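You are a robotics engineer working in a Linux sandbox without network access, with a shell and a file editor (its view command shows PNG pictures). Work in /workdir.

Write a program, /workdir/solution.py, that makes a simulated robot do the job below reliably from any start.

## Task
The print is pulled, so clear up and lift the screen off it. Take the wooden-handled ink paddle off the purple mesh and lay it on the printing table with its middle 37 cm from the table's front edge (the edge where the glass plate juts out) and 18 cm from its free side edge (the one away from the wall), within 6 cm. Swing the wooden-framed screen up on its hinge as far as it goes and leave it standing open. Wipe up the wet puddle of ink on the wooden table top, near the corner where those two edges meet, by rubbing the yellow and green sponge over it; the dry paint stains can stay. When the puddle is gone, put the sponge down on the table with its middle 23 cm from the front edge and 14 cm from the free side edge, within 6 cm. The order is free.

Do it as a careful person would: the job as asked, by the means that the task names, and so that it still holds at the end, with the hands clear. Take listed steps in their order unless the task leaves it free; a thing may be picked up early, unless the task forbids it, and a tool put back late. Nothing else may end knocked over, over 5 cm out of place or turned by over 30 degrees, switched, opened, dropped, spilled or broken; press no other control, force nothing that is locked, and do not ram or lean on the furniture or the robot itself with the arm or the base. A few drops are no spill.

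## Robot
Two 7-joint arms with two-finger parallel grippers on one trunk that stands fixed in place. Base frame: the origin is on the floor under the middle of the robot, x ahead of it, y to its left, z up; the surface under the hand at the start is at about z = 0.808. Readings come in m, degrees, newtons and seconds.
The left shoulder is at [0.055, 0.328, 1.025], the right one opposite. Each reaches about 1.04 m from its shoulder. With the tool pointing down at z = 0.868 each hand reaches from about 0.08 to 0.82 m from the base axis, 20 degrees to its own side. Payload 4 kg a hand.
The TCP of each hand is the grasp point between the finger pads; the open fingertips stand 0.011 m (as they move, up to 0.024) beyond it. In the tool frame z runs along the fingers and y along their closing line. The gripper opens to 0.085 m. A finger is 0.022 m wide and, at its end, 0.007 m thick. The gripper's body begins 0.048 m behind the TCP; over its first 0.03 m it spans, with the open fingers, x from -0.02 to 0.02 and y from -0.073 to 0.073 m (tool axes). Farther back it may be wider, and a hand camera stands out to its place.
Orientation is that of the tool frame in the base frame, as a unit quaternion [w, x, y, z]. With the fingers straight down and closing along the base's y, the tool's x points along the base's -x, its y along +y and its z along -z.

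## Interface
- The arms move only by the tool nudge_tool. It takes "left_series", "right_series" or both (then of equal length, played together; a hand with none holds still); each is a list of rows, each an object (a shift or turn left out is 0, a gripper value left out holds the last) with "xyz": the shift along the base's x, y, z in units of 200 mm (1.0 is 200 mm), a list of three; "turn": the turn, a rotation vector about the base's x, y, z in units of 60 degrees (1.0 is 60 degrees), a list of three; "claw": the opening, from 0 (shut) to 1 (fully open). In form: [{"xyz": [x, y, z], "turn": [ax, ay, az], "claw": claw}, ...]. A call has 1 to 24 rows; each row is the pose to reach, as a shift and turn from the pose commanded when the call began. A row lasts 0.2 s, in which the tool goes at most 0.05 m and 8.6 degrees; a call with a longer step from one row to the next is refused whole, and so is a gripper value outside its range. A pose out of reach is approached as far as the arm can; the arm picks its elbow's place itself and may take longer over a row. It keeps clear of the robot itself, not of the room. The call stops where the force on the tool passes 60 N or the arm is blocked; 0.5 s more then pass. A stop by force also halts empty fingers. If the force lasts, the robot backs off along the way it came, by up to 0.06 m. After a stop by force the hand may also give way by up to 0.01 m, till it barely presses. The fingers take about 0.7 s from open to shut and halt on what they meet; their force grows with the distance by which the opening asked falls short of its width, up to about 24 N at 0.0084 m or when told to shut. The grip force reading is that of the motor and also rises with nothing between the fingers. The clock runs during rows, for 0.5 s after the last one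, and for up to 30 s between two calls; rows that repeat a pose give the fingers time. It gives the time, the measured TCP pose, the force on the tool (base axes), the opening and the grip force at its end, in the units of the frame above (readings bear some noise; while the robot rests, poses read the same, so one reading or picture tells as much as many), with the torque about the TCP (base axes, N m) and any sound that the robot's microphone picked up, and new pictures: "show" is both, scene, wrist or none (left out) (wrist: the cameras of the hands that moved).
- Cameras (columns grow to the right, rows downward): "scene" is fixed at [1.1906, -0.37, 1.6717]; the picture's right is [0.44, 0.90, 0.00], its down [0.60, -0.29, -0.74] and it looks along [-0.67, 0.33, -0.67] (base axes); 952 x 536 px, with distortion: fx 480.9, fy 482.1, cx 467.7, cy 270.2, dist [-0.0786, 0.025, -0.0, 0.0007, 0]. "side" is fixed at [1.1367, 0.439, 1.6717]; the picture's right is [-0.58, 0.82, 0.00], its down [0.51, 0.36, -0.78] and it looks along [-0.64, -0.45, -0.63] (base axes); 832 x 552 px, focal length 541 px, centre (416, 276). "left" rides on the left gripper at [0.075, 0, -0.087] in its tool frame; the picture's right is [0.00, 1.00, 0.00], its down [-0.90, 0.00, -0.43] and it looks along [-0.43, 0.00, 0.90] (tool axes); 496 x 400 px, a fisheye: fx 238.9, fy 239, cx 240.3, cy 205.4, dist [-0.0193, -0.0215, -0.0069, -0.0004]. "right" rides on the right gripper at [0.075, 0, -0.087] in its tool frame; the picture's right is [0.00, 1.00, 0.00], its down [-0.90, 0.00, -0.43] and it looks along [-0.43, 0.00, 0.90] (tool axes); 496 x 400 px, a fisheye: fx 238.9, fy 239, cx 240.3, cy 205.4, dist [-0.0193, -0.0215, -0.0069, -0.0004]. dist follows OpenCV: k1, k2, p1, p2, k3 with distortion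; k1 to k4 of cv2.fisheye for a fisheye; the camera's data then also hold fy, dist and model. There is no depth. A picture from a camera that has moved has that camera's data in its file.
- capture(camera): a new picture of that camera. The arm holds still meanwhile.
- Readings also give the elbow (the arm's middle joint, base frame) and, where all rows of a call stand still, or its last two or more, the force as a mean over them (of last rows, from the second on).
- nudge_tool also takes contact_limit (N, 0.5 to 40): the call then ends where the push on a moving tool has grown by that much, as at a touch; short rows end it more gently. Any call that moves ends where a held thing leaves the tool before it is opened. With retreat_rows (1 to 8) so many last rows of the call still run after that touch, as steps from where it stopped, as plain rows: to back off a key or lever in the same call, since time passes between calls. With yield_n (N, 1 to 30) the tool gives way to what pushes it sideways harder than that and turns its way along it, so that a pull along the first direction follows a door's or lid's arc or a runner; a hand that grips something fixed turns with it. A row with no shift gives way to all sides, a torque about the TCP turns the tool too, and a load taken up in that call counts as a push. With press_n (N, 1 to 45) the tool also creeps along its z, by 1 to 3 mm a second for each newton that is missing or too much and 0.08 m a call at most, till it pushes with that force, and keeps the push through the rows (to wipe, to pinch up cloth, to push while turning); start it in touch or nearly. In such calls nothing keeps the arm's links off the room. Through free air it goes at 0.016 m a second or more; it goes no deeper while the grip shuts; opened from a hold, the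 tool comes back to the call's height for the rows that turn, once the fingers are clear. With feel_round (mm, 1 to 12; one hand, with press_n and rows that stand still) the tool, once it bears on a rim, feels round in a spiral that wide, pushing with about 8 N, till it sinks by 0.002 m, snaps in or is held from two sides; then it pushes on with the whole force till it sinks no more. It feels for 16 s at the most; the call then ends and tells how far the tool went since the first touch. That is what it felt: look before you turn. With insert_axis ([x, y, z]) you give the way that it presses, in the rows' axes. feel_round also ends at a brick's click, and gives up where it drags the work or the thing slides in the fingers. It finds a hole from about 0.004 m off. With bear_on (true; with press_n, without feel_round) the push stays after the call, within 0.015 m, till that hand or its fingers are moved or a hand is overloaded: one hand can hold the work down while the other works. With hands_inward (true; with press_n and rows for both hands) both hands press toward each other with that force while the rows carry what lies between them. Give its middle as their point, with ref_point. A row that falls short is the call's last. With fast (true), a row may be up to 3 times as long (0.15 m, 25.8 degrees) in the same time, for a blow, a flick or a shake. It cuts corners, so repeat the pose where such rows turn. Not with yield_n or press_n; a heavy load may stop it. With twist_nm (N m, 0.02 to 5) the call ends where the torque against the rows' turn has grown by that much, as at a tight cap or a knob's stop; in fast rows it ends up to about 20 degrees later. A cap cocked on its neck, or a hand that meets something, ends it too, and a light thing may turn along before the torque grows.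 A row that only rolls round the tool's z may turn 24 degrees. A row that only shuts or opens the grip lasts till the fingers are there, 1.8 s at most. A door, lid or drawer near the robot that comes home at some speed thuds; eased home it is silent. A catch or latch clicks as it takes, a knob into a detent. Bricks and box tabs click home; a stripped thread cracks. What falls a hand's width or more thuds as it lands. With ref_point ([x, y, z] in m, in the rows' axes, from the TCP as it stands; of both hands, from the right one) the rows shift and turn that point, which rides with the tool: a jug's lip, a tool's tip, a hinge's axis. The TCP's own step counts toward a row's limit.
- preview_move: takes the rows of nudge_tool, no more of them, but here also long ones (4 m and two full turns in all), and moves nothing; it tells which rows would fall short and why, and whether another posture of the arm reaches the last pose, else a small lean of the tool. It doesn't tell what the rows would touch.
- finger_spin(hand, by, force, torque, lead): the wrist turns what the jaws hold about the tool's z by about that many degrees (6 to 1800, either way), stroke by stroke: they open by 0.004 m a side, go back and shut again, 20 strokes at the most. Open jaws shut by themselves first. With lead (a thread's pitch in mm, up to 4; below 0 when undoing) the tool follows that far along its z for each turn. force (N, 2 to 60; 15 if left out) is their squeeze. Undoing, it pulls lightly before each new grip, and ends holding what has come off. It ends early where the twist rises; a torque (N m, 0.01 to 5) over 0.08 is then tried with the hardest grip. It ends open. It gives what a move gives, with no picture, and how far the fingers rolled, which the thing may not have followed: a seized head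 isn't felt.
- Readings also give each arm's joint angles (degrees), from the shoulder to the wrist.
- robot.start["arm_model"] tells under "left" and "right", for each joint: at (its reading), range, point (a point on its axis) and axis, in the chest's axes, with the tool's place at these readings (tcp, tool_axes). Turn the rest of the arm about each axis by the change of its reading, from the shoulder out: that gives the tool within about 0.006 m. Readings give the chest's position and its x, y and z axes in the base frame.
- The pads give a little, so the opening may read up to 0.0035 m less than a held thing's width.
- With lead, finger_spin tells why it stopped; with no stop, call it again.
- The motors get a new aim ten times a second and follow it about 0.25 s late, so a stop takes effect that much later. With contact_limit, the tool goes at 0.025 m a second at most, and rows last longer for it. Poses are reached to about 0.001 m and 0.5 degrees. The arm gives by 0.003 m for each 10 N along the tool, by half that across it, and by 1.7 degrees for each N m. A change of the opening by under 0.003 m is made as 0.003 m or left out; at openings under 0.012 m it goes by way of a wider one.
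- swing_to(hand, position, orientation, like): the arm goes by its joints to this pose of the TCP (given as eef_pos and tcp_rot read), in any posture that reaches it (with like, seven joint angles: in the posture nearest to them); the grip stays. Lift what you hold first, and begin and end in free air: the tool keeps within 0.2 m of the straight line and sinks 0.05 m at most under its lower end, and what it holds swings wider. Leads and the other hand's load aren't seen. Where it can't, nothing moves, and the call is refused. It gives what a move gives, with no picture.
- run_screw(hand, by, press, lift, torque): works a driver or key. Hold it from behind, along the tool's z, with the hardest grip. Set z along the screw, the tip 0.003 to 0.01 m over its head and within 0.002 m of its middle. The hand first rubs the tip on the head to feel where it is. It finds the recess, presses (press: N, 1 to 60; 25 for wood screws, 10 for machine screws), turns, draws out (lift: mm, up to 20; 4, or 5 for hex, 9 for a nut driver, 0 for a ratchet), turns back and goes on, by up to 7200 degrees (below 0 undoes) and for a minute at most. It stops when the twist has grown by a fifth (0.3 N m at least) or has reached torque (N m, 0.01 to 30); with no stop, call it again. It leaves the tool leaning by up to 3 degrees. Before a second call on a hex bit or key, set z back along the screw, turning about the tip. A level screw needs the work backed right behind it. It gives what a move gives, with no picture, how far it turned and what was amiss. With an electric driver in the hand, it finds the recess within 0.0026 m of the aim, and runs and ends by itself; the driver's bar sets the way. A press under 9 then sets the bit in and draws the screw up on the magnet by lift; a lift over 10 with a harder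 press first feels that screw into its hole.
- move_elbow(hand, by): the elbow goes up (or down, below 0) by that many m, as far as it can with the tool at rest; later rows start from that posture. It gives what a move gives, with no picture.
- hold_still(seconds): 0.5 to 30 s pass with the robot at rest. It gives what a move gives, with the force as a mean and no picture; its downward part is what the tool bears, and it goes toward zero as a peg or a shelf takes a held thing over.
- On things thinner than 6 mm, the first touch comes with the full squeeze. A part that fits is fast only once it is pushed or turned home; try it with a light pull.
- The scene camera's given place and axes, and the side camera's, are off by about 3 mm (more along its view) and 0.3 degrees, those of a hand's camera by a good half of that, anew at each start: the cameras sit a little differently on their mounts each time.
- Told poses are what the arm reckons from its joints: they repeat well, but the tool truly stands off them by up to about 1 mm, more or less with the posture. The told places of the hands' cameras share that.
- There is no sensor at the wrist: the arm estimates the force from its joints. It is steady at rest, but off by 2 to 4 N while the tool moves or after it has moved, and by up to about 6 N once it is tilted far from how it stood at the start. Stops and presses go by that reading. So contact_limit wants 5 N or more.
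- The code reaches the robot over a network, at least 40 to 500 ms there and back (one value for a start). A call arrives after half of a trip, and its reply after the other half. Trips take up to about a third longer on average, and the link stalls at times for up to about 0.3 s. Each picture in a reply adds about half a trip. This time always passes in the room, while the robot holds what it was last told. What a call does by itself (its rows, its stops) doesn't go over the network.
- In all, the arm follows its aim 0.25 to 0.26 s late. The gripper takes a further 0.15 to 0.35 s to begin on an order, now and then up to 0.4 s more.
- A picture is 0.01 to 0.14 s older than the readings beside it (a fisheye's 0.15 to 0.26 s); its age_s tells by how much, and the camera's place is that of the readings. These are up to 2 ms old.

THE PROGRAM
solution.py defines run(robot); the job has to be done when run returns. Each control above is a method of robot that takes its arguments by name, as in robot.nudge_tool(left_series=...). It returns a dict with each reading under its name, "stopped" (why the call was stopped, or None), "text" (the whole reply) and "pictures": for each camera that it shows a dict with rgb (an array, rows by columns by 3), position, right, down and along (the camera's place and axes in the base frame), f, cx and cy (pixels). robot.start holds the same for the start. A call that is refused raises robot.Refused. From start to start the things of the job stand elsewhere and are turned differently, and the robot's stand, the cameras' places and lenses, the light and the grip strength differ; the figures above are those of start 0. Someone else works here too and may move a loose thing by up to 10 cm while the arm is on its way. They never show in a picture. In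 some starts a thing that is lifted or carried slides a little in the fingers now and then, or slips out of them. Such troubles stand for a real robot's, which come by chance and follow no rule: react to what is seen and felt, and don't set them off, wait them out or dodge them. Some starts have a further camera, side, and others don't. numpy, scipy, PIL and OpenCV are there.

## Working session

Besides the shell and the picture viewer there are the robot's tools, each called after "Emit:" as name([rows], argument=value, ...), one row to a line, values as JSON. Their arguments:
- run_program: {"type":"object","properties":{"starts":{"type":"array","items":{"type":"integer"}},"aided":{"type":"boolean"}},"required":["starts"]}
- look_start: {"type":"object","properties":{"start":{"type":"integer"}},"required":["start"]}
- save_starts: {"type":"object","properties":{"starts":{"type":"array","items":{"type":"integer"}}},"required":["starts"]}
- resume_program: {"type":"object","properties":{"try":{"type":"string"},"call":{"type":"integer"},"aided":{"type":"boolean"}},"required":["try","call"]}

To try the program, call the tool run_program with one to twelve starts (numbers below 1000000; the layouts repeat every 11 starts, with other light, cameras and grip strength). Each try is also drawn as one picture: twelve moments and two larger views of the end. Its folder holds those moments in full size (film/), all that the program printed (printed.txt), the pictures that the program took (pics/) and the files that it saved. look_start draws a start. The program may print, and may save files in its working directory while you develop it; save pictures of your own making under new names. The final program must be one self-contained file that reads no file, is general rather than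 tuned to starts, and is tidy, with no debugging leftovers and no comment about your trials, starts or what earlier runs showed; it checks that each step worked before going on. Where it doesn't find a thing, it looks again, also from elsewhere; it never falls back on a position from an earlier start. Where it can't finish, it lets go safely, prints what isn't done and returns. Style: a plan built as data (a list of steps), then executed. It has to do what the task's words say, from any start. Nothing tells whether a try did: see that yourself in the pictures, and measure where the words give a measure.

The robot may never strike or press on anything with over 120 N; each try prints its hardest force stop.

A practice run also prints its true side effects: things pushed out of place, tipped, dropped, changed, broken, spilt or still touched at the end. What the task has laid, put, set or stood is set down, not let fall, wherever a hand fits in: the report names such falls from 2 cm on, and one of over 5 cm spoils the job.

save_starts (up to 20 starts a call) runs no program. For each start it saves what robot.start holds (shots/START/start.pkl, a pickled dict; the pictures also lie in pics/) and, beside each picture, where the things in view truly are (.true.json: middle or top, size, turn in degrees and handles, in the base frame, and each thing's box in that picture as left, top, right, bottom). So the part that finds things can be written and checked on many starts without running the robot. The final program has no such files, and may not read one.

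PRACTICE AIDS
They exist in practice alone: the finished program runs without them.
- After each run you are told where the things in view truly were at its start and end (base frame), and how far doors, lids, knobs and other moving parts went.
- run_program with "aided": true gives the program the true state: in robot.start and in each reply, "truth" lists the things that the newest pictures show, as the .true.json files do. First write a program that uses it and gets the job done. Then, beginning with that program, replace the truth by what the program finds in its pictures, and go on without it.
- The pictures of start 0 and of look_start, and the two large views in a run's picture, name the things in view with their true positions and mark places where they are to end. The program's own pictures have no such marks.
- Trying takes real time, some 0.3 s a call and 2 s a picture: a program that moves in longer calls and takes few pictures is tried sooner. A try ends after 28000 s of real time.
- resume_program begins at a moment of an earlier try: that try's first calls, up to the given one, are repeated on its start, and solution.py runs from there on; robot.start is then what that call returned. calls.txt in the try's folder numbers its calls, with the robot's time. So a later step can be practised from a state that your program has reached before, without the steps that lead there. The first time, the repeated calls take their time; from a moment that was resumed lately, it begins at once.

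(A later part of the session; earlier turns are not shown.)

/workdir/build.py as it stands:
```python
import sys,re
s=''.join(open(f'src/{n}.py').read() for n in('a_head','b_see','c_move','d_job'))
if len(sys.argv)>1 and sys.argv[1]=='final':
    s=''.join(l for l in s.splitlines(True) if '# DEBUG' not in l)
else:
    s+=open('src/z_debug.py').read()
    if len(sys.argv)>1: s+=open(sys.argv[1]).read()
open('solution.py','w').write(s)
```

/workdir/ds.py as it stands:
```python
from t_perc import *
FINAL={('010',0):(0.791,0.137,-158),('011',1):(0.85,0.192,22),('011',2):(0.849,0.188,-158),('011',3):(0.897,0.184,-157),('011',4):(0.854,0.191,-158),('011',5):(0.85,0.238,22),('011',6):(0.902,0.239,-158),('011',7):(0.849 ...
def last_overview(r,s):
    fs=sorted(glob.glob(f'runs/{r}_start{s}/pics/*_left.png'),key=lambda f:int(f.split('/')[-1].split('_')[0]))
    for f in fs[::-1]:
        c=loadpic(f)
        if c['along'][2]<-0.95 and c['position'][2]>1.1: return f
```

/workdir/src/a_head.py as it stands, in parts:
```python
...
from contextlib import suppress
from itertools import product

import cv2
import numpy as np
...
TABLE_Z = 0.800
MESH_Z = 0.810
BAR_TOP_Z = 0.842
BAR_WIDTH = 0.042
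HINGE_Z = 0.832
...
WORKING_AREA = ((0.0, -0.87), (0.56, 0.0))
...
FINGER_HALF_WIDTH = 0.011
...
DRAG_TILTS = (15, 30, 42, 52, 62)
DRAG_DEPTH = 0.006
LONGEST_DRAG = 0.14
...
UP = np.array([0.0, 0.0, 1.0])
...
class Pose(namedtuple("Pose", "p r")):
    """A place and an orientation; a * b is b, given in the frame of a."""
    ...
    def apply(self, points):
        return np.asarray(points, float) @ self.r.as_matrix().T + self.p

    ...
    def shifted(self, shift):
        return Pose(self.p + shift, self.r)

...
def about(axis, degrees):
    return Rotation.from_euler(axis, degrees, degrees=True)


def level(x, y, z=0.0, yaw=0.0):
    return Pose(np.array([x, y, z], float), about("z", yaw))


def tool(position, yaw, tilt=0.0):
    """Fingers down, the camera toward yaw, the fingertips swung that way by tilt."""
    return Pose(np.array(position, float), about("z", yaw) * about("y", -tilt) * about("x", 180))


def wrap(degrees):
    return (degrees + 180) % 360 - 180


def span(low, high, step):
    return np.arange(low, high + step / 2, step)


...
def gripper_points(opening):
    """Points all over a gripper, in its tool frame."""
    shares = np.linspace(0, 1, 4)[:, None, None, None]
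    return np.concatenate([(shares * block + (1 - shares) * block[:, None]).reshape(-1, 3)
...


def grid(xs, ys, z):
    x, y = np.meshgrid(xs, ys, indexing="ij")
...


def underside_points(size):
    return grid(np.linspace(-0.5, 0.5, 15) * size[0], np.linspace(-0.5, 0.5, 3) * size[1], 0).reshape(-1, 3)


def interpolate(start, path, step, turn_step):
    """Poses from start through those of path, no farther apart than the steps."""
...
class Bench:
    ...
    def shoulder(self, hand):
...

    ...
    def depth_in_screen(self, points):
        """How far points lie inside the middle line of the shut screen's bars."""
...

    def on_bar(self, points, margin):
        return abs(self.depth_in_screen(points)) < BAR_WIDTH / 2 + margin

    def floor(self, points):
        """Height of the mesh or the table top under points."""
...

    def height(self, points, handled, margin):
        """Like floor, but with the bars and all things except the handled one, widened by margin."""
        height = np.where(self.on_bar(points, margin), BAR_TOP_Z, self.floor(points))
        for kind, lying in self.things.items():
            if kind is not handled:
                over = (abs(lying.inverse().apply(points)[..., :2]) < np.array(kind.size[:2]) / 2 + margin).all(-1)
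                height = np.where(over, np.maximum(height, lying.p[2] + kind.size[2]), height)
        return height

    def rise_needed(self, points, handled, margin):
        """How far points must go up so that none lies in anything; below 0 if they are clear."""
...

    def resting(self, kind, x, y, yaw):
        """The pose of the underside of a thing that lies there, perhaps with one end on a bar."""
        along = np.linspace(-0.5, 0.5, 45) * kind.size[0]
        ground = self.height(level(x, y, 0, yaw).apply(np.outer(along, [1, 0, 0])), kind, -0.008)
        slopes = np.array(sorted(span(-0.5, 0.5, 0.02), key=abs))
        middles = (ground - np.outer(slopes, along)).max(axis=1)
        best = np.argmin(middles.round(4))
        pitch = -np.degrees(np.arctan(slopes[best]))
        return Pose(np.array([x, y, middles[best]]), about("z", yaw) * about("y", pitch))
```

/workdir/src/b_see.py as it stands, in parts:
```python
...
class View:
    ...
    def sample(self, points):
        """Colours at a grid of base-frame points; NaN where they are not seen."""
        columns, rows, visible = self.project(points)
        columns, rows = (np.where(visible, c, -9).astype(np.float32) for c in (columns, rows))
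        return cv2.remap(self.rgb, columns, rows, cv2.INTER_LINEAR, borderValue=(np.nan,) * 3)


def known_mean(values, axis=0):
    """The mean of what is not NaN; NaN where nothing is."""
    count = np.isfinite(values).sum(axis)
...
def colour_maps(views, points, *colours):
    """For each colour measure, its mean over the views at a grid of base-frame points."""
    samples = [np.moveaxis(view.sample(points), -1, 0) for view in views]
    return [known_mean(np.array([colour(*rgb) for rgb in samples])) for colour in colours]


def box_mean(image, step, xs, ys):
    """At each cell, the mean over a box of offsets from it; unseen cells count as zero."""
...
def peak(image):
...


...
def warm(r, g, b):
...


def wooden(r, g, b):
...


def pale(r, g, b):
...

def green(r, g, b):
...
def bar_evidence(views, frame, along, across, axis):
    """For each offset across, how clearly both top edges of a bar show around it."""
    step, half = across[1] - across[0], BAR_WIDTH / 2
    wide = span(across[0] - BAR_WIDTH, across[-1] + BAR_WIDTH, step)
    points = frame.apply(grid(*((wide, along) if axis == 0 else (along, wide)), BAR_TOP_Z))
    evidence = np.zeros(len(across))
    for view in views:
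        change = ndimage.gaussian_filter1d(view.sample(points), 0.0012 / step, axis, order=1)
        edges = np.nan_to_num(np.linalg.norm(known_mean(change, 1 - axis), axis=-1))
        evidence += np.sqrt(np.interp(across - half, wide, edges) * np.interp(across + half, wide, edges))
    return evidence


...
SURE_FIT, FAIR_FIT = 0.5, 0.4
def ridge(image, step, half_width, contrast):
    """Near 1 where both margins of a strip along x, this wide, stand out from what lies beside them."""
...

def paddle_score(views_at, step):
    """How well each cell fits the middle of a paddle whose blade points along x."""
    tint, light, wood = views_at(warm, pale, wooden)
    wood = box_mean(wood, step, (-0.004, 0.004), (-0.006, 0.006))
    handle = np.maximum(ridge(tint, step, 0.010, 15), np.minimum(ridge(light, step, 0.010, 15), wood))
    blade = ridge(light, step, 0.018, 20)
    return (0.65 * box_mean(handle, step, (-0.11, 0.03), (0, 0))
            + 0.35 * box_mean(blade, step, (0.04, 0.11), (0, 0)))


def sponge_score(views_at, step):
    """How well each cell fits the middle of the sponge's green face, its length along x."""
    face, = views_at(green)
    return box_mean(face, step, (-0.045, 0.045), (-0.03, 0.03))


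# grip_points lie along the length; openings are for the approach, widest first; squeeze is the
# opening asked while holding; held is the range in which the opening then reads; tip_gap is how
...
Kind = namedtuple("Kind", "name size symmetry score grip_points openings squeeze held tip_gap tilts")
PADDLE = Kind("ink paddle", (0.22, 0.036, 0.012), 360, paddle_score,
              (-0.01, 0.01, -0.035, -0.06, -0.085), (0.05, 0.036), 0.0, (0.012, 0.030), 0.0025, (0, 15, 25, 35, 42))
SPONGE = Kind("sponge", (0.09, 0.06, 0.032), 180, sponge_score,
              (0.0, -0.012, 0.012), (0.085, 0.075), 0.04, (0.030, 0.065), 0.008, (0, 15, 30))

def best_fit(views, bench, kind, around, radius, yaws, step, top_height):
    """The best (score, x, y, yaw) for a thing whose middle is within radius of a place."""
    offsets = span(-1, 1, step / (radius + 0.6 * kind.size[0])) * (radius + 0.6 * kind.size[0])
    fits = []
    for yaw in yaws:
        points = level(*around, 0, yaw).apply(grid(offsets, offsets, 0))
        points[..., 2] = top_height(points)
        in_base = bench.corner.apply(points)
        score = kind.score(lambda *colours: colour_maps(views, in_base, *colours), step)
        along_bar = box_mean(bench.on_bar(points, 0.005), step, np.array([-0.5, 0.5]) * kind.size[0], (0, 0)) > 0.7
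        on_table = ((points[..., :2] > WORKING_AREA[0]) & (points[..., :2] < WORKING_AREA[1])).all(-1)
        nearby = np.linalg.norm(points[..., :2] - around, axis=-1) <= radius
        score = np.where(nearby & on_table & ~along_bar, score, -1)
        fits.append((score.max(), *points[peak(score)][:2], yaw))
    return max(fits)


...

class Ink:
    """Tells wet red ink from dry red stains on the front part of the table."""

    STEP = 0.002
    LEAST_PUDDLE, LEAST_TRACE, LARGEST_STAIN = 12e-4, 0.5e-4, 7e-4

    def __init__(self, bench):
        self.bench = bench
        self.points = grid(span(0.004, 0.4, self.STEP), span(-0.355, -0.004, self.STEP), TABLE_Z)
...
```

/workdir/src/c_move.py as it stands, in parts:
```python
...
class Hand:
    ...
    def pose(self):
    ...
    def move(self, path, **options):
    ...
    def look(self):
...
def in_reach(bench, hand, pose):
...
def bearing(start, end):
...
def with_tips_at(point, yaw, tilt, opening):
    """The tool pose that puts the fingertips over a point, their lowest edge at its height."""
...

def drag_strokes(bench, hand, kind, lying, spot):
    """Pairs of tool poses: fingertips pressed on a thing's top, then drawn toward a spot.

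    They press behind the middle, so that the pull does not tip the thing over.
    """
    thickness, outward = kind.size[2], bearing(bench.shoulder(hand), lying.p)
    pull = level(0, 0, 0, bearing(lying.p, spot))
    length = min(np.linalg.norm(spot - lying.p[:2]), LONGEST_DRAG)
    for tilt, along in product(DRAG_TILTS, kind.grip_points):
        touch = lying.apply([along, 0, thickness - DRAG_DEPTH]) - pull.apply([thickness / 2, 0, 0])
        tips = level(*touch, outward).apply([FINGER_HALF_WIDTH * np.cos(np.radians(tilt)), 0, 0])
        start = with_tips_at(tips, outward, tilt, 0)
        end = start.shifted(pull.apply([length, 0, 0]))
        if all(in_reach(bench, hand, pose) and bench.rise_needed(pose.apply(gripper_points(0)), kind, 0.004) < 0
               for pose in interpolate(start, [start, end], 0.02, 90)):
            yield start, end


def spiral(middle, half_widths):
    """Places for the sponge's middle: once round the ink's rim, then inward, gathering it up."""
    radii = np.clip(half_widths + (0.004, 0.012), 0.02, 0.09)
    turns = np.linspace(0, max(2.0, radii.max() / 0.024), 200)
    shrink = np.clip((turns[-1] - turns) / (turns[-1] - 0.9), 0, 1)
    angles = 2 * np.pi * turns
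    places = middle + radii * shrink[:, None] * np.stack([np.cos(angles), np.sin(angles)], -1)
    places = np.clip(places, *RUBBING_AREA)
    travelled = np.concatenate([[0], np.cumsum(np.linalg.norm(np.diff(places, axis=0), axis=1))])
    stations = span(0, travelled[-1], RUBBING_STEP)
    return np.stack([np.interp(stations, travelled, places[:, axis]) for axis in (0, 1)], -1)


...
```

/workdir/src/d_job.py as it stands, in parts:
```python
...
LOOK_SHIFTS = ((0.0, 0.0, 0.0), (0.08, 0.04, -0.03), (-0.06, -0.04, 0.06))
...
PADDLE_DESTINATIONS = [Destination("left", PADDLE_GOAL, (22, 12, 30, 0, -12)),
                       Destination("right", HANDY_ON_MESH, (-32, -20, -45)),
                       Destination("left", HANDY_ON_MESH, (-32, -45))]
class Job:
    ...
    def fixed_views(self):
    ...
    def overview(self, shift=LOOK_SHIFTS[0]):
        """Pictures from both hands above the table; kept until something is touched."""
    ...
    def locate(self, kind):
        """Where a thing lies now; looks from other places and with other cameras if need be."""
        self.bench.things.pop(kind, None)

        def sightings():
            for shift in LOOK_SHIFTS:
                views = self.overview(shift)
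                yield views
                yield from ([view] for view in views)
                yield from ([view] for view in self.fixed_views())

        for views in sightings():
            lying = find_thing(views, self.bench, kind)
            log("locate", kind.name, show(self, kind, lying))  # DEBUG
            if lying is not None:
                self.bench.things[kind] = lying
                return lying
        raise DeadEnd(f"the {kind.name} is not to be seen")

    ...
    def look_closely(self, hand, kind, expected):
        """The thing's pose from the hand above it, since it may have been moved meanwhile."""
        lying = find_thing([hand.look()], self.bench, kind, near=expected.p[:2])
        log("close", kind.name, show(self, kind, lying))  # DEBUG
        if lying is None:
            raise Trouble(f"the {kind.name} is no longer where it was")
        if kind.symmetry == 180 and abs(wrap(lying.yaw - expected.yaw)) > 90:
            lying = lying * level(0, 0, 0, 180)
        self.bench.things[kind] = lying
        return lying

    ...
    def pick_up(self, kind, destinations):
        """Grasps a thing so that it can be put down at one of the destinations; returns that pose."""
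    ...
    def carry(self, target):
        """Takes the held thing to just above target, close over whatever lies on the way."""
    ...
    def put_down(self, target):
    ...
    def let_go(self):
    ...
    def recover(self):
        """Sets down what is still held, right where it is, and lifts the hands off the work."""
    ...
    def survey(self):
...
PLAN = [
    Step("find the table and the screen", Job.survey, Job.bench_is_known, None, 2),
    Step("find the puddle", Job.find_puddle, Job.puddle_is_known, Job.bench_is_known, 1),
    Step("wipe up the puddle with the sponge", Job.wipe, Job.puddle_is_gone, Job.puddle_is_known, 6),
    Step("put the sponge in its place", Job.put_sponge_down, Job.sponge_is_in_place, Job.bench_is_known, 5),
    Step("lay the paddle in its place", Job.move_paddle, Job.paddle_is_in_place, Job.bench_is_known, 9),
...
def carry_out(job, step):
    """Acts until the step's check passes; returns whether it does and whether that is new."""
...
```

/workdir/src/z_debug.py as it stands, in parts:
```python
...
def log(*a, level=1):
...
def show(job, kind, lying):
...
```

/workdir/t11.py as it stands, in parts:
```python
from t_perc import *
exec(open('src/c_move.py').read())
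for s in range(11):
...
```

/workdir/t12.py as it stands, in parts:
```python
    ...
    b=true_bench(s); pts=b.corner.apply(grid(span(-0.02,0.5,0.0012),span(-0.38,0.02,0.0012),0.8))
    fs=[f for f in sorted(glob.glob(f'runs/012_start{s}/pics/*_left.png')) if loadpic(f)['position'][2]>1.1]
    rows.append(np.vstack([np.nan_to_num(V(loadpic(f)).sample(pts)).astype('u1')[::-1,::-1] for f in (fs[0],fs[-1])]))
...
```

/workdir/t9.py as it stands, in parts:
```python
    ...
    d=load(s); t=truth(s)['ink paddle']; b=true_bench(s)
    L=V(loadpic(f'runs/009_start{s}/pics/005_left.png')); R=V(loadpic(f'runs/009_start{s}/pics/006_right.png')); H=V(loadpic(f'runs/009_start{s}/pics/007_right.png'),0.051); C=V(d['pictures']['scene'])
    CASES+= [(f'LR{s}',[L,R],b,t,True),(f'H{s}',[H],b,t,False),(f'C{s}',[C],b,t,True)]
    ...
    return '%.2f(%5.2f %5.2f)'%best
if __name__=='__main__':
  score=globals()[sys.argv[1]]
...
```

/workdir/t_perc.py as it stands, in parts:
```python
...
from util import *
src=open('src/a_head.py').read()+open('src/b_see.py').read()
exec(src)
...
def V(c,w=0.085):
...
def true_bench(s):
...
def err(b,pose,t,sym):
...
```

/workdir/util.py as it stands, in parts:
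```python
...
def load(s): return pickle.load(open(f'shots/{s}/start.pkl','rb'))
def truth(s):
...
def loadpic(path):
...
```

```bash
cd /workdir && cat > h_lean.py <<'E'


def run(robot):
    rng = np.random.default_rng(int(np.asarray(robot.start["pictures"]["scene"]["rgb"]).sum()) % 100000)
    job = Job(robot)
    job.survey()
    job.locate(SPONGE)
    target = job.pick_up(PADDLE, PADDLE_DESTINATIONS[:1])
    hand, kind, hold, _ = job.load
    y = rng.uniform(-0.44, -0.32)
    share = (y + 0.54) / 0.36
    drop = level(0.17 + 0.2 * share, y, 0.844, -32 + 54 * share * rng.uniform(0.3, 1.0) - hold.yaw)
    job.carry(drop)
    hand.move([drop.shifted(0.004 * UP) * hold])
    print("dropped at", drop.p.round(3), round(drop.yaw))
    job.let_go()
    log("DROPPED")
    print(show(job, PADDLE, job.locate(PADDLE)))
    print(carry_out(job, PLAN[4]))
E
python build.py h_lean.py
```

```text
(no output)
```

Emit:
run_program(starts=[2,13,24,35])

```text
start 2: the program ran to its end; ended at 99 s after 37 calls; force stops 0; side effects: screen was not taken as far as it goes; sponge was laid on the spill, not wiped over it; picture: runs/014_start2/film.png
truly, at the start (base frame, m): ink paddle middle [0.625, -0.234, 0.816], turned -172.0 degrees; left side of the printing table top [0.71, 0.19, 0.8], turned -90.0 degrees; printing screen middle [0.769, -0.253, 0.825], turned to -0.0 degrees (shut 0.0, open 68.0); sponge middle [0.727, 0.207, 0.816]; black shirt panel middle [0.654, -0.306, 0.805], its own corners [[0.39, -0.106, 0.805], [0.386, -0.504, 0.805], [0.919, -0.478, 0.805], [0.919, -0.141, 0.805]], 100% lying open
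truly, at the end (base frame, m): ink paddle middle [0.849, 0.187, 0.806], turned -150.0 degrees; left side of the printing table top [0.71, 0.19, 0.8], turned -90.0 degrees; printing screen middle [0.769, -0.253, 0.825], turned to -0.0 degrees (shut 0.0, open 68.0); sponge middle [0.727, 0.207, 0.816]; black shirt panel middle [0.654, -0.306, 0.805], its own corners [[0.39, -0.106, 0.805], [0.386, -0.504, 0.805], [0.919, -0.478, 0.805], [0.919, -0.141, 0.805]], 100% lying open
truly, parts that move: printing screen turns from 0 (shut) to 68 (open) degrees: -0 at the start, -0 to -0 on the way, -0 at the end
dropped at [ 0.237 -0.42   0.844] 162
table [ 0.225 -0.439  0.81 ] base [ 0.7053 -0.0713] yaw 172.1 pitch 0 score 0.74
(True, True)

start 13: the program ran to its end; ended at 350 s after 92 calls; force stops 0; side effects: screen was not taken as far as it goes; sponge was laid on the spill, not wiped over it; picture: runs/014_start13/film.png
truly, at the start (base frame, m): ink paddle middle [0.625, -0.234, 0.816], turned -172.0 degrees; left side of the printing table top [0.71, 0.19, 0.8], turned -90.0 degrees; printing screen middle [0.769, -0.253, 0.825], turned to -0.0 degrees (shut 0.0, open 68.0); sponge middle [0.727, 0.207, 0.816]; black shirt panel middle [0.654, -0.306, 0.805], its own corners [[0.39, -0.106, 0.805], [0.386, -0.504, 0.805], [0.919, -0.478, 0.805], [0.919, -0.141, 0.805]], 100% lying open
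truly, at the end (base frame, m): ink paddle middle [0.749, 0.014, 0.852], turned 161.0 degrees; left side of the printing table top [0.71, 0.19, 0.8], turned -90.0 degrees; printing screen middle [0.769, -0.253, 0.825], turned to -0.0 degrees (shut 0.0, open 68.0); sponge middle [0.727, 0.207, 0.816]; black shirt panel middle [0.654, -0.306, 0.805], its own corners [[0.39, -0.106, 0.805], [0.386, -0.504, 0.805], [0.919, -0.478, 0.805], [0.919, -0.141, 0.805]], 100% lying open
truly, parts that move: printing screen turns from 0 (shut) to 68 (open) degrees: -0 at the start, -0 to -0 on the way, -0 at the end
dropped at [ 0.273 -0.355  0.844] 161
table [ 0.294 -0.322  0.8  ] base [0.7697 0.0464] yaw 160.1 pitch 0 score 0.70
lay the paddle in its place: the ink paddle is no longer where it was
lay the paddle in its place: the ink paddle is no longer where it was
lay the paddle in its place: the ink paddle is no longer where it was
lay the paddle in its place: the ink paddle is no longer where it was
lay the paddle in its place: the ink paddle is no longer where it was
lay the paddle in its place: the ink paddle is no longer where it was
lay the paddle in its place: the ink paddle is no longer where it was
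lay the paddle in its place: the ink paddle is no longer where it was
lay the paddle in its place: the ink paddle is no longer where it was
(False, False)

start 24: the program ran to its end; ended at 170 s after 59 calls; force stops 0; side effects: screen was not taken as far as it goes; sponge was laid on the spill, not wiped over it; picture: runs/014_start24/film.png
truly, at the start (base frame, m): ink paddle middle [0.625, -0.234, 0.816], turned -172.0 degrees; left side of the printing table top [0.71, 0.19, 0.8], turned -90.0 degrees; printing screen middle [0.769, -0.253, 0.825], turned to -0.0 degrees (shut 0.0, open 68.0); sponge middle [0.727, 0.207, 0.816]; black shirt panel middle [0.654, -0.306, 0.805], its own corners [[0.39, -0.106, 0.805], [0.386, -0.504, 0.805], [0.919, -0.478, 0.805], [0.919, -0.141, 0.805]], 100% lying open
truly, at the end (base frame, m): ink paddle middle [0.849, 0.191, 0.806], turned -150.0 degrees; left side of the printing table top [0.71, 0.19, 0.8], turned -90.0 degrees; printing screen middle [0.769, -0.253, 0.825], turned to -0.0 degrees (shut 0.0, open 68.0); sponge middle [0.727, 0.207, 0.816]; black shirt panel middle [0.654, -0.306, 0.805], its own corners [[0.39, -0.106, 0.805], [0.386, -0.504, 0.805], [0.919, -0.478, 0.805], [0.919, -0.141, 0.805]], 100% lying open
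truly, parts that move: printing screen turns from 0 (shut) to 68 (open) degrees: -0 at the start, -0 to -0 on the way, -0 at the end
dropped at [ 0.267 -0.365  0.844] 162
table [ 0.232 -0.342  0.824] base [0.7121 0.0303] yaw 158.9 pitch 12 score 0.54
(True, True)

start 35: the program ran to its end; ended at 62 s after 21 calls; force stops 0; side effects: screen was not taken as far as it goes; sponge was laid on the spill, not wiped over it; picture: runs/014_start35/film.png
truly, at the start (base frame, m): ink paddle middle [0.625, -0.234, 0.816], turned -172.0 degrees; left side of the printing table top [0.71, 0.19, 0.8], turned -90.0 degrees; printing screen middle [0.769, -0.253, 0.825], turned to -0.0 degrees (shut 0.0, open 68.0); sponge middle [0.727, 0.207, 0.816]; black shirt panel middle [0.654, -0.306, 0.805], its own corners [[0.39, -0.106, 0.805], [0.386, -0.504, 0.805], [0.919, -0.478, 0.805], [0.919, -0.141, 0.805]], 100% lying open
truly, at the end (base frame, m): ink paddle middle [0.745, -0.002, 0.852], turned 171.0 degrees; left side of the printing table top [0.71, 0.19, 0.8], turned -90.0 degrees; printing screen middle [0.769, -0.253, 0.825], turned to -0.0 degrees (shut 0.0, open 68.0); sponge middle [0.727, 0.207, 0.816]
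truly, parts that move: printing screen turns from 0 (shut) to 68 (open) degrees: -0 at the start, -0 to -0 on the way, -0 at the end
dropped at [ 0.264 -0.37   0.844] 171
table [ 0.279 -0.343  0.8  ] base [0.7592 0.0251] yaw 169.9 pitch 0 score 0.51
lay the paddle in its place: the ink paddle is out of reach
(False, False)
```

```bash
cd /workdir && cp -r src src_v1 && python - <<'E'
s=open('src/a_head.py').read()
s=s.replace("BAR_TOP_Z = 0.842\n","BAR_EDGE_Z = 0.842\nBAR_TOP_Z = 0.846\n")
a=s.index("\n    def resting(self")
s=s[:a]
s=s.replace('''    def on_bar(self, points, margin):
        return abs(self.depth_in_screen(points)) < BAR_WIDTH / 2 + margin

''','')
s=s.replace('''        height = np.where(self.on_bar(points, margin), BAR_TOP_Z, self.floor(points))
''','''        on_bar = abs(self.depth_in_screen(points)) < BAR_WIDTH / 2 + margin
        height = np.where(on_bar, BAR_TOP_Z, self.floor(points))
''')
s=s.replace('''def underside_points(size):
    return grid(np.linspace(-0.5, 0.5, 15) * size[0], np.linspace(-0.5, 0.5, 3) * size[1], 0).reshape(-1, 3)''','''def underside_points(size):
    return grid(np.linspace(-0.5, 0.5, 15) * size[0], np.linspace(-0.5, 0.5, 3) * size[1], 0).reshape(-1, 3)''')
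open('src/a_head.py','w').write(s)

s=open('src/b_see.py').read()
s=s.replace("(along, wide)), BAR_TOP_Z))","(along, wide)), BAR_EDGE_Z))")
s=s.replace('''def paddle_score(views_at, step):
    """How well each cell fits the middle of a paddle whose blade points along x."""
    tint, light, wood = views_at(warm, pale, wooden)
    wood = box_mean(wood, step, (-0.004, 0.004), (-0.006, 0.006))
    handle = np.maximum(ridge(tint, step, 0.010, 15), np.minimum(ridge(light, step, 0.010, 15), wood))
    blade = ridge(light, step, 0.018, 20)
''','''def paddle_score(rgb, step):
    """How well each cell fits the middle of a paddle whose blade points along x."""
    wood = box_mean(wooden(*rgb), step, (-0.004, 0.004), (-0.006, 0.006))
    handle = np.maximum(ridge(warm(*rgb), step, 0.010, 15), np.minimum(ridge(pale(*rgb), step, 0.010, 15), wood))
    blade = ridge(pale(*rgb), step, 0.018, 20)
''')
s=s.replace('''def sponge_score(views_at, step):
    """How well each cell fits the middle of the sponge's green face, its length along x."""
    face, = views_at(green)
    return box_mean(face, step, (-0.045, 0.045), (-0.03, 0.03))
''','''def sponge_score(rgb, step):
    """How well each cell fits the middle of the sponge's green face, its length along x."""
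    return box_mean(green(*rgb), step, (-0.045, 0.045), (-0.03, 0.03))
''')
a=s.index('def best_fit'); b=s.index('class Ink')
s=s[:a]+'''Fit = namedtuple("Fit", "score best_view_score pose")


def best_fit(views, bench, kind, guess, radius, turns, step, pool=np.mean):
    """The best fit of a thing that lies in the plane of guess, within radius of it and turned by one of turns."""
    length, _, thickness = kind.size
    offsets = span(-radius - 0.6 * length, radius + 0.6 * length, step)
    cells, fits = grid(offsets, offsets, 0), []
    for turn in turns:
        turned = guess * level(0, 0, 0, turn)
        points, top = turned.apply(cells), (bench.corner * turned).apply(cells + thickness * UP)
        scores = np.array([kind.score(view.channels(top), step) for view in views])
        sunk = bench.height(points, kind, 0.005) > points[..., 2] + 0.02
        allowed = ((np.linalg.norm(cells, axis=-1) <= radius)
                   & (box_mean(sunk, step, (-length / 2, length / 2), (0, 0)) < 0.7)
                   & ((points[..., :2] > WORKING_AREA[0]) & (points[..., :2] < WORKING_AREA[1])).all(-1))
        score = np.where(allowed, pool(scores, axis=0), -1)
        best = peak(score)
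        fits.append(Fit(score[best], scores.max(axis=0)[best], Pose(points[best], turned.r)))
    return max(fits, key=lambda fit: fit.score)


def settle(views, bench, kind, guesses, least_score):
    """Refines the guesses; returns the pose that rests on something and suits the views best, or None."""
    underside = underside_points(kind.size) * (1, 0.5, 1)
    fits = [best_fit(views, bench, kind, guess, 0.06, span(-12, 12, 3), 0.003) for guess in guesses]
    fits = [fit for fit in fits if fit.score > 0
            and bench.rise_needed(fit.pose.apply(underside), kind, -0.006) < 0.008
            and bench.rise_needed(fit.pose.apply(underside), kind, 0.003) > -0.008]
    settle.fits = fits; find_thing.score = 0  # DEBUG
    if not fits:
        return None
    fit = best_fit(views, bench, kind, max(fits, key=lambda fit: fit.score).pose, 0.008, span(-2, 2, 0.5), 0.001)
    find_thing.score = fit.best_view_score  # DEBUG
    return fit.pose if fit.best_view_score > least_score else None


def find_thing(views, bench, kind):
    """The pose of a loose thing's underside, lying flat or propped on a bar; None if it is not seen."""
    everywhere = level(*np.mean(WORKING_AREA, axis=0), (TABLE_Z + MESH_Z) / 2)
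    rough = best_fit(views, bench, kind, everywhere, 0.5, np.arange(0, kind.symmetry, 6), 0.004, np.max).pose
    stances = [(TABLE_Z, 0), (MESH_Z, 0)]
    if bench.rise_needed(rough.apply(underside_points(kind.size)), kind, 0.05) > 0.02:
        stances += product(span(MESH_Z, BAR_TOP_Z, 0.009), (0, -10, 10, -17, 17))
    guesses = [Pose(np.array([*rough.p[:2], height]), rough.r * about("y", pitch)) for height, pitch in stances]
    return settle(views, bench, kind, guesses, SURE_FIT)


def find_again(view, bench, kind, expected):
    """The pose of a thing that was last seen at expected and may have been moved a little."""
    rough = best_fit([view], bench, kind, expected, 0.13, np.arange(0, kind.symmetry, 6), 0.004).pose
    if kind.symmetry == 180 and abs(wrap(rough.yaw - expected.yaw)) > 90:
        rough = rough * level(0, 0, 0, 180)
    return settle([view], bench, kind, [rough], FAIR_FIT)


'''+s[b:]
s=s.replace('''        return cv2.remap(self.rgb, columns, rows, cv2.INTER_LINEAR, borderValue=(np.nan,) * 3)
''','''        return cv2.remap(self.rgb, columns, rows, cv2.INTER_LINEAR, borderValue=(np.nan,) * 3)

    def channels(self, points):
        return np.moveaxis(self.sample(points), -1, 0)
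''')
s=s.replace("samples = [np.moveaxis(view.sample(points), -1, 0) for view in views]","samples = [view.channels(points) for view in views]")
open('src/b_see.py','w').write(s)

s=open('src/d_job.py').read()
s=s.replace('''        def sightings():
            for shift in LOOK_SHIFTS:
                views = self.overview(shift)
                yield views
                yield from ([view] for view in views)
                yield from ([view] for view in self.fixed_views())

        for views in sightings():
            lying = find_thing(views, self.bench, kind)
''','''        for shift, with_fixed in product(LOOK_SHIFTS, (False, True)):
            lying = find_thing(self.overview(shift) + (self.fixed_views() if with_fixed else []), self.bench, kind)
''').replace("        self.bench.things.pop(kind, None)\n\n","        self.bench.things.pop(kind, None)\n")
s=s.replace("find_thing([hand.look()], self.bench, kind, near=expected.p[:2])","find_again(hand.look(), self.bench, kind, expected)")
s=s.replace('''        if kind.symmetry == 180 and abs(wrap(lying.yaw - expected.yaw)) > 90:
            lying = lying * level(0, 0, 0, 180)
''','')
open('src/d_job.py','w').write(s)
E
cat > t15.py <<'E'
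from t_perc import *
def after_drop(r,s):
    fs=sorted(glob.glob(f'runs/{r}_start{s}/pics/*.png'),key=lambda f:int(f.split('/')[-1].split('_')[0]))
    L=[f for f in fs if f.endswith('left.png') and not f.split('/')[-1].startswith('000')]; R=[f for f in fs if f.endswith('right.png') and not f.split('/')[-1].startswith('000')]
    L=[f for f in L if loadpic(f)['position'][2]>1.1]
    return [V(loadpic(L[1])),V(loadpic(R[1]))]
if __name__=='__main__':
  ims=[]
  for s,t in ((2,None),(13,(0.749,0.014,0.852,161)),(24,None),(35,(0.745,-0.002,0.852,171))):
    vs=after_drop('014',s); b=true_bench(2); t0=time.time()
    p=find_thing(vs,b,PADDLE); q=b.corner*p
    print(s,q.p.round(3),p.r.as_euler('ZYX',degrees=True).round(1),'%.2f'%find_thing.score,'truth',t,'%.1fs'%(time.time()-t0))
    for f in sorted(settle.fits,key=lambda f:-f.score)[:5]: print('    ',round(f.score,2),(b.corner*f.pose).p.round(3),f.pose.r.as_euler('ZYX',degrees=True).round(0))
    pts=q.apply(grid(span(-0.15,0.15,0.001),span(-0.07,0.07,0.001),0.012))
    ims.append(np.hstack([np.nan_to_num(v.sample(pts)).astype('u1').transpose(1,0,2) for v in vs]))
  cv2.imwrite('o.png',np.vstack(ims)[...,::-1])
E
python t15.py
```

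```text
2 [ 0.704 -0.071  0.81 ] [173.5   0.    0. ] 0.74 truth None 6.8s
     0.61 [ 0.704 -0.071  0.81 ] [174.   0.   0.]
     0.61 [ 0.704 -0.071  0.81 ] [174.   0.   0.]
     0.33 [ 0.707 -0.083  0.837] [-180.  -17.   -2.]
     0.3 [ 0.685 -0.083  0.84 ] [161.  17.  -4.]
     0.29 [ 0.701 -0.081  0.829] [-180.  -10.   -1.]
13 [0.748 0.013 0.846] [159.5   0.    0. ] 0.74 truth (0.749, 0.014, 0.852, 161) 6.8s
     0.68 [0.748 0.013 0.846] [159.   0.   0.]
     0.37 [0.754 0.011 0.842] [159.  10.   1.]
     0.25 [0.76  0.036 0.815] [168. -10.  -2.]
     0.24 [0.757 0.015 0.839] [147.  17.  -3.]
24 [0.746 0.007 0.846] [160.5   0.    0. ] 0.66 truth None 7.0s
     0.54 [0.749 0.008 0.846] [159.   0.   0.]
     0.39 [0.753 0.003 0.845] [159.  10.  -1.]
     0.18 [0.752 0.004 0.843] [149.  17.  -4.]
35 [ 0.747 -0.004  0.846] [170.   0.   0.] 0.66 truth (0.745, -0.002, 0.852, 171) 6.9s
     0.53 [ 0.75  -0.005  0.846] [171.   0.   0.]
```

View /workdir/o.png

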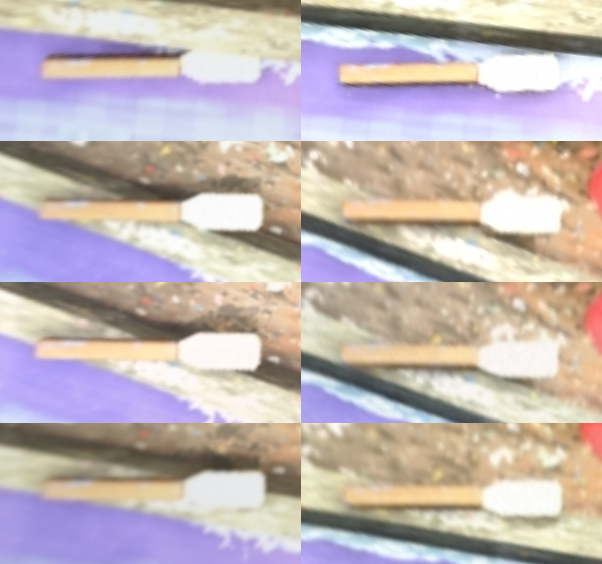

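```bash
cd /workdir && python - <<'E'
s=open('src/c_move.py').read()
a=s.index('def drag_strokes'); b=s.index('def spiral')
s=s[:a]+'''def drag_strokes(bench, hand, kind, lying, spot):
    """Pairs of tool poses: shut fingertips pressed on a thing's top, then drawn toward a spot."""
    outward, pull = bearing(bench.shoulder(hand), lying.p), level(0, 0, 0, bearing(lying.p, spot))
    length = min(np.linalg.norm(spot - lying.p[:2]), LONGEST_DRAG)
    for aside, tilt, along in product((0, -45, 45, -75, 75), DRAG_TILTS, kind.grip_points):
        touch = lying.apply([along, 0, kind.size[2]]) - pull.apply([kind.drag_behind, 0, 0])
        tips = level(*touch, outward + aside).apply([FINGER_HALF_WIDTH * np.cos(np.radians(tilt)), 0, 0])
        start = with_tips_at(tips, outward + aside, tilt, 0)
        end = start.shifted(pull.apply([length, 0, 0]))
        if all(in_reach(bench, hand, pose) and bench.rise_needed(pose.apply(gripper_points(0)), kind, 0.005) < -0.005
               for pose in interpolate(start, [start, end], 0.02, 90)):
            yield start.shifted(-DRAG_DEPTH * UP), end.shifted(-DRAG_DEPTH * UP)


'''+s[b:]
open('src/c_move.py','w').write(s)
s=open('src/b_see.py').read()
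a=s.index('# grip_points lie'); b=s.index('Fit = namedtuple')
s=s[:a]+'''class Kind(NamedTuple):
    """A loose thing: how it looks and how it is taken."""
    name: str
    size: tuple
    symmetry: int  # the turn after which it looks the same
    score: Callable
    grip_points: tuple  # along its length, from its middle
    tilts: tuple
    openings: tuple  # for the approach, widest first
    squeeze: float  # the opening asked while it is held
    held: tuple  # the range in which the opening then reads
    tip_gap: float  # between the fingertips and what it lies on
    drag_behind: float  # how far behind its middle to press, lest a drag tip it over


PADDLE = Kind("ink paddle", (0.22, 0.036, 0.012), 360, paddle_score,
              grip_points=(-0.01, 0.01, -0.035, -0.06, -0.085), tilts=(0, 15, 25, 35, 42), openings=(0.05, 0.036),
              squeeze=0.0, held=(0.012, 0.030), tip_gap=0.0025, drag_behind=-0.003)
SPONGE = Kind("sponge", (0.09, 0.06, 0.032), 180, sponge_score,
              grip_points=(0.0, -0.012, 0.012), tilts=(0, 15, 30), openings=(0.085, 0.075),
              squeeze=0.04, held=(0.030, 0.065), tip_gap=0.008, drag_behind=0.016)

'''+s[b:]
open('src/b_see.py','w').write(s)
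s=open('src/a_head.py').read()
s=s.replace("from itertools import product\n","from itertools import product\nfrom typing import Callable, NamedTuple\n")
open('src/a_head.py','w').write(s)
E
cat > t16.py <<'E'
from ds import *
C=[]
for (r,s),(x,y,yaw) in FINAL.items():
    C.append((f'T{s}',[V(loadpic(last_overview(r,s)))],None,None,true_bench(s),{'centre':[x,y],'yaw':yaw},None))
for s in [0,2,3,8,9,12,17,21,23,27,29,37]:
    d=load(s); T=truth(s); b=true_bench(s)
    L=V(loadpic(f'runs/009_start{s}/pics/005_left.png')); R=V(loadpic(f'runs/009_start{s}/pics/006_right.png')); H=V(loadpic(f'runs/009_start{s}/pics/007_right.png'),0.051)
    C.append((f'S{s}',[L,R],H,[V(d['pictures'][k]) for k in('scene','side')],b,T['ink paddle'],T['sponge']))
for n,vs,H,fx,b,t,sp in C[int(sys.argv[1])::2]:
    t0=time.time(); p=find_thing(vs,b,PADDLE); o=[err(b,p,t,360)+' z%.3f'%p.p[2]+' %.0fs'%(time.time()-t0)]
    if H:
        o.append(err(b,find_again(H,b,PADDLE,p.shifted([0.05,-0.06,0])),t,360))
        q=find_thing(vs+fx,b,PADDLE); o.append(err(b,q,t,360)+' z%.3f'%q.p[2])
        q=find_thing(vs,b,SPONGE); o.append(err(b,q,sp,180)+' z%.3f'%q.p[2])
    print('%-4s'%n,' | '.join(o),flush=True)
E
python t16.py 0 > a.txt & python t16.py 1 > b.txt; wait; cat a.txt b.txt
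```

```text
T0     0.6  -3.3   -1.0 s0.77 z0.800 3s
T2     0.6  -1.1   -2.0 s0.74 z0.800 2s
T4     1.1  -5.8   -1.5 s0.79 z0.800 3s
T6    -1.2  -0.9   -1.5 s0.79 z0.800 3s
T8    -3.6  -3.4   -2.5 s0.70 z0.800 3s
S0    -6.0  -2.0   -1.0 s0.72 z0.810 7s |  -0.8   0.9   -1.0 s0.76 |  -1.0  -1.0   -0.5 s0.79 z0.810 |  -0.5  -1.0   56.0 s0.94 z0.800
S3    -2.0  -2.4   -0.0 s0.77 z0.810 4s |  -3.4  -0.7    0.5 s0.77 |   0.9   1.6    0.5 s0.68 z0.810 |   0.8  -0.3   61.0 s0.99 z0.800
S9    -0.2  -4.1   -1.0 s0.75 z0.810 4s |  -7.7   0.4   -1.0 s0.82 |  -1.2  -1.0   -1.0 s0.80 z0.810 |  -0.0   1.0   89.5 s0.98 z0.800
S17   -1.3  -2.5   -1.5 s0.76 z0.810 5s |  -2.7   1.3   -1.0 s0.57 |   1.8   2.4   -0.5 s0.70 z0.810 |   1.5  -1.0    8.5 s1.00 z0.800
S23   -1.3   3.0   -0.5 s0.64 z0.810 4s |  -1.3   2.0   -0.5 s0.71 |   1.1   0.1   -0.5 s0.80 z0.810 |  -0.4  -0.4  154.0 s0.98 z0.800
S29   -3.3  -1.7   -0.5 s0.73 z0.810 4s |  -0.4   0.4   -0.5 s0.78 |  -1.3  -1.7   -0.5 s0.74 z0.810 |  -2.6  -1.3   88.0 s0.91 z0.800
T1    -1.5   3.9   -0.5 s0.76 z0.800 3s
T3    -1.4  -0.0   -2.5 s0.77 z0.800 2s
T5     0.8   2.2    0.0 s0.80 z0.800 3s
T7     1.9  -4.5   -3.0 s0.59 z0.800 2s
T9     1.9  -2.6   -0.5 s0.80 z0.800 2s
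S2    -2.0  -1.9   -1.0 s0.57 z0.810 7s |   1.9   3.7    0.5 s0.61 |  -2.6   1.0    0.5 s0.75 z0.810 |  -0.8  -1.9   16.5 s0.97 z0.800
S8     0.8  -2.5   -1.0 s0.71 z0.810 7s |  -3.6   1.1   -2.0 s0.68 |  -0.2  -2.3   -1.0 s0.76 z0.810 |   1.0  -1.0   -0.5 s0.96 z0.800
S12    1.9  -4.1    0.0 s0.57 z0.810 4s |   1.2  -0.3    0.0 s0.78 |   0.9  -1.0   -0.5 s0.76 z0.810 |   3.4  -2.5  153.5 s0.98 z0.800
S21   -0.5  -0.7   -0.5 s0.74 z0.810 7s |   5.4  -0.8   -1.0 s0.77 |  -0.5  -2.4   -0.5 s0.70 z0.810 |  -1.1  -1.9   72.5 s1.00 z0.800
S27   -0.9   5.1   -0.5 s0.77 z0.810 4s |  -1.8   3.4   -1.0 s0.79 |   0.1   3.1   -0.5 s0.77 z0.810 |  -1.1   3.3  125.5 s0.99 z0.800
S37    3.8   0.8    0.0 s0.76 z0.810 7s |  -3.1  -1.4   -1.0 s0.75 |  -0.0   0.9   -0.5 s0.77 z0.810 |  -0.2   0.5  145.5 s1.00 z0.800
```

```bash
cd /workdir && cat > h_lean.py <<'E'


def run(robot):
    rng = np.random.default_rng(int(np.asarray(robot.start["pictures"]["scene"]["rgb"]).sum()) % 100000)
    job = Job(robot)
    job.survey()
    job.locate(SPONGE)
    for k in range(6):
        for attempt in range(4):
            try:
                target = job.pick_up(PADDLE, PADDLE_DESTINATIONS)
                if job.load.hand is job.right:
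                    print("  staged"); job.carry(target); job.put_down(target); continue
                break
            except (Trouble, robot.Refused) as t:
                print("  trouble", t); job.recover()
        else:
            print("FAILED"); return
        if k == 5:
            job.carry(target); job.put_down(target); break
        hand, kind, hold, _ = job.load
        y = rng.uniform(-0.45, -0.31)
        share = (y + 0.54) / 0.36
        drop = level(0.17 + 0.2 * share, y, 0.848, rng.uniform(-45, 10) - hold.yaw)
        try:
            job.carry(drop)
            hand.move([drop * hold])
            job.let_go()
        except Trouble as t:
            print("  carry", t); job.recover()
        log("DROPPED")
        print("dropped at", drop.p[:2].round(3), round(drop.yaw), "->", show(job, PADDLE, job.locate(PADDLE)))
E
python build.py h_lean.py
```

```text
(no output)
```

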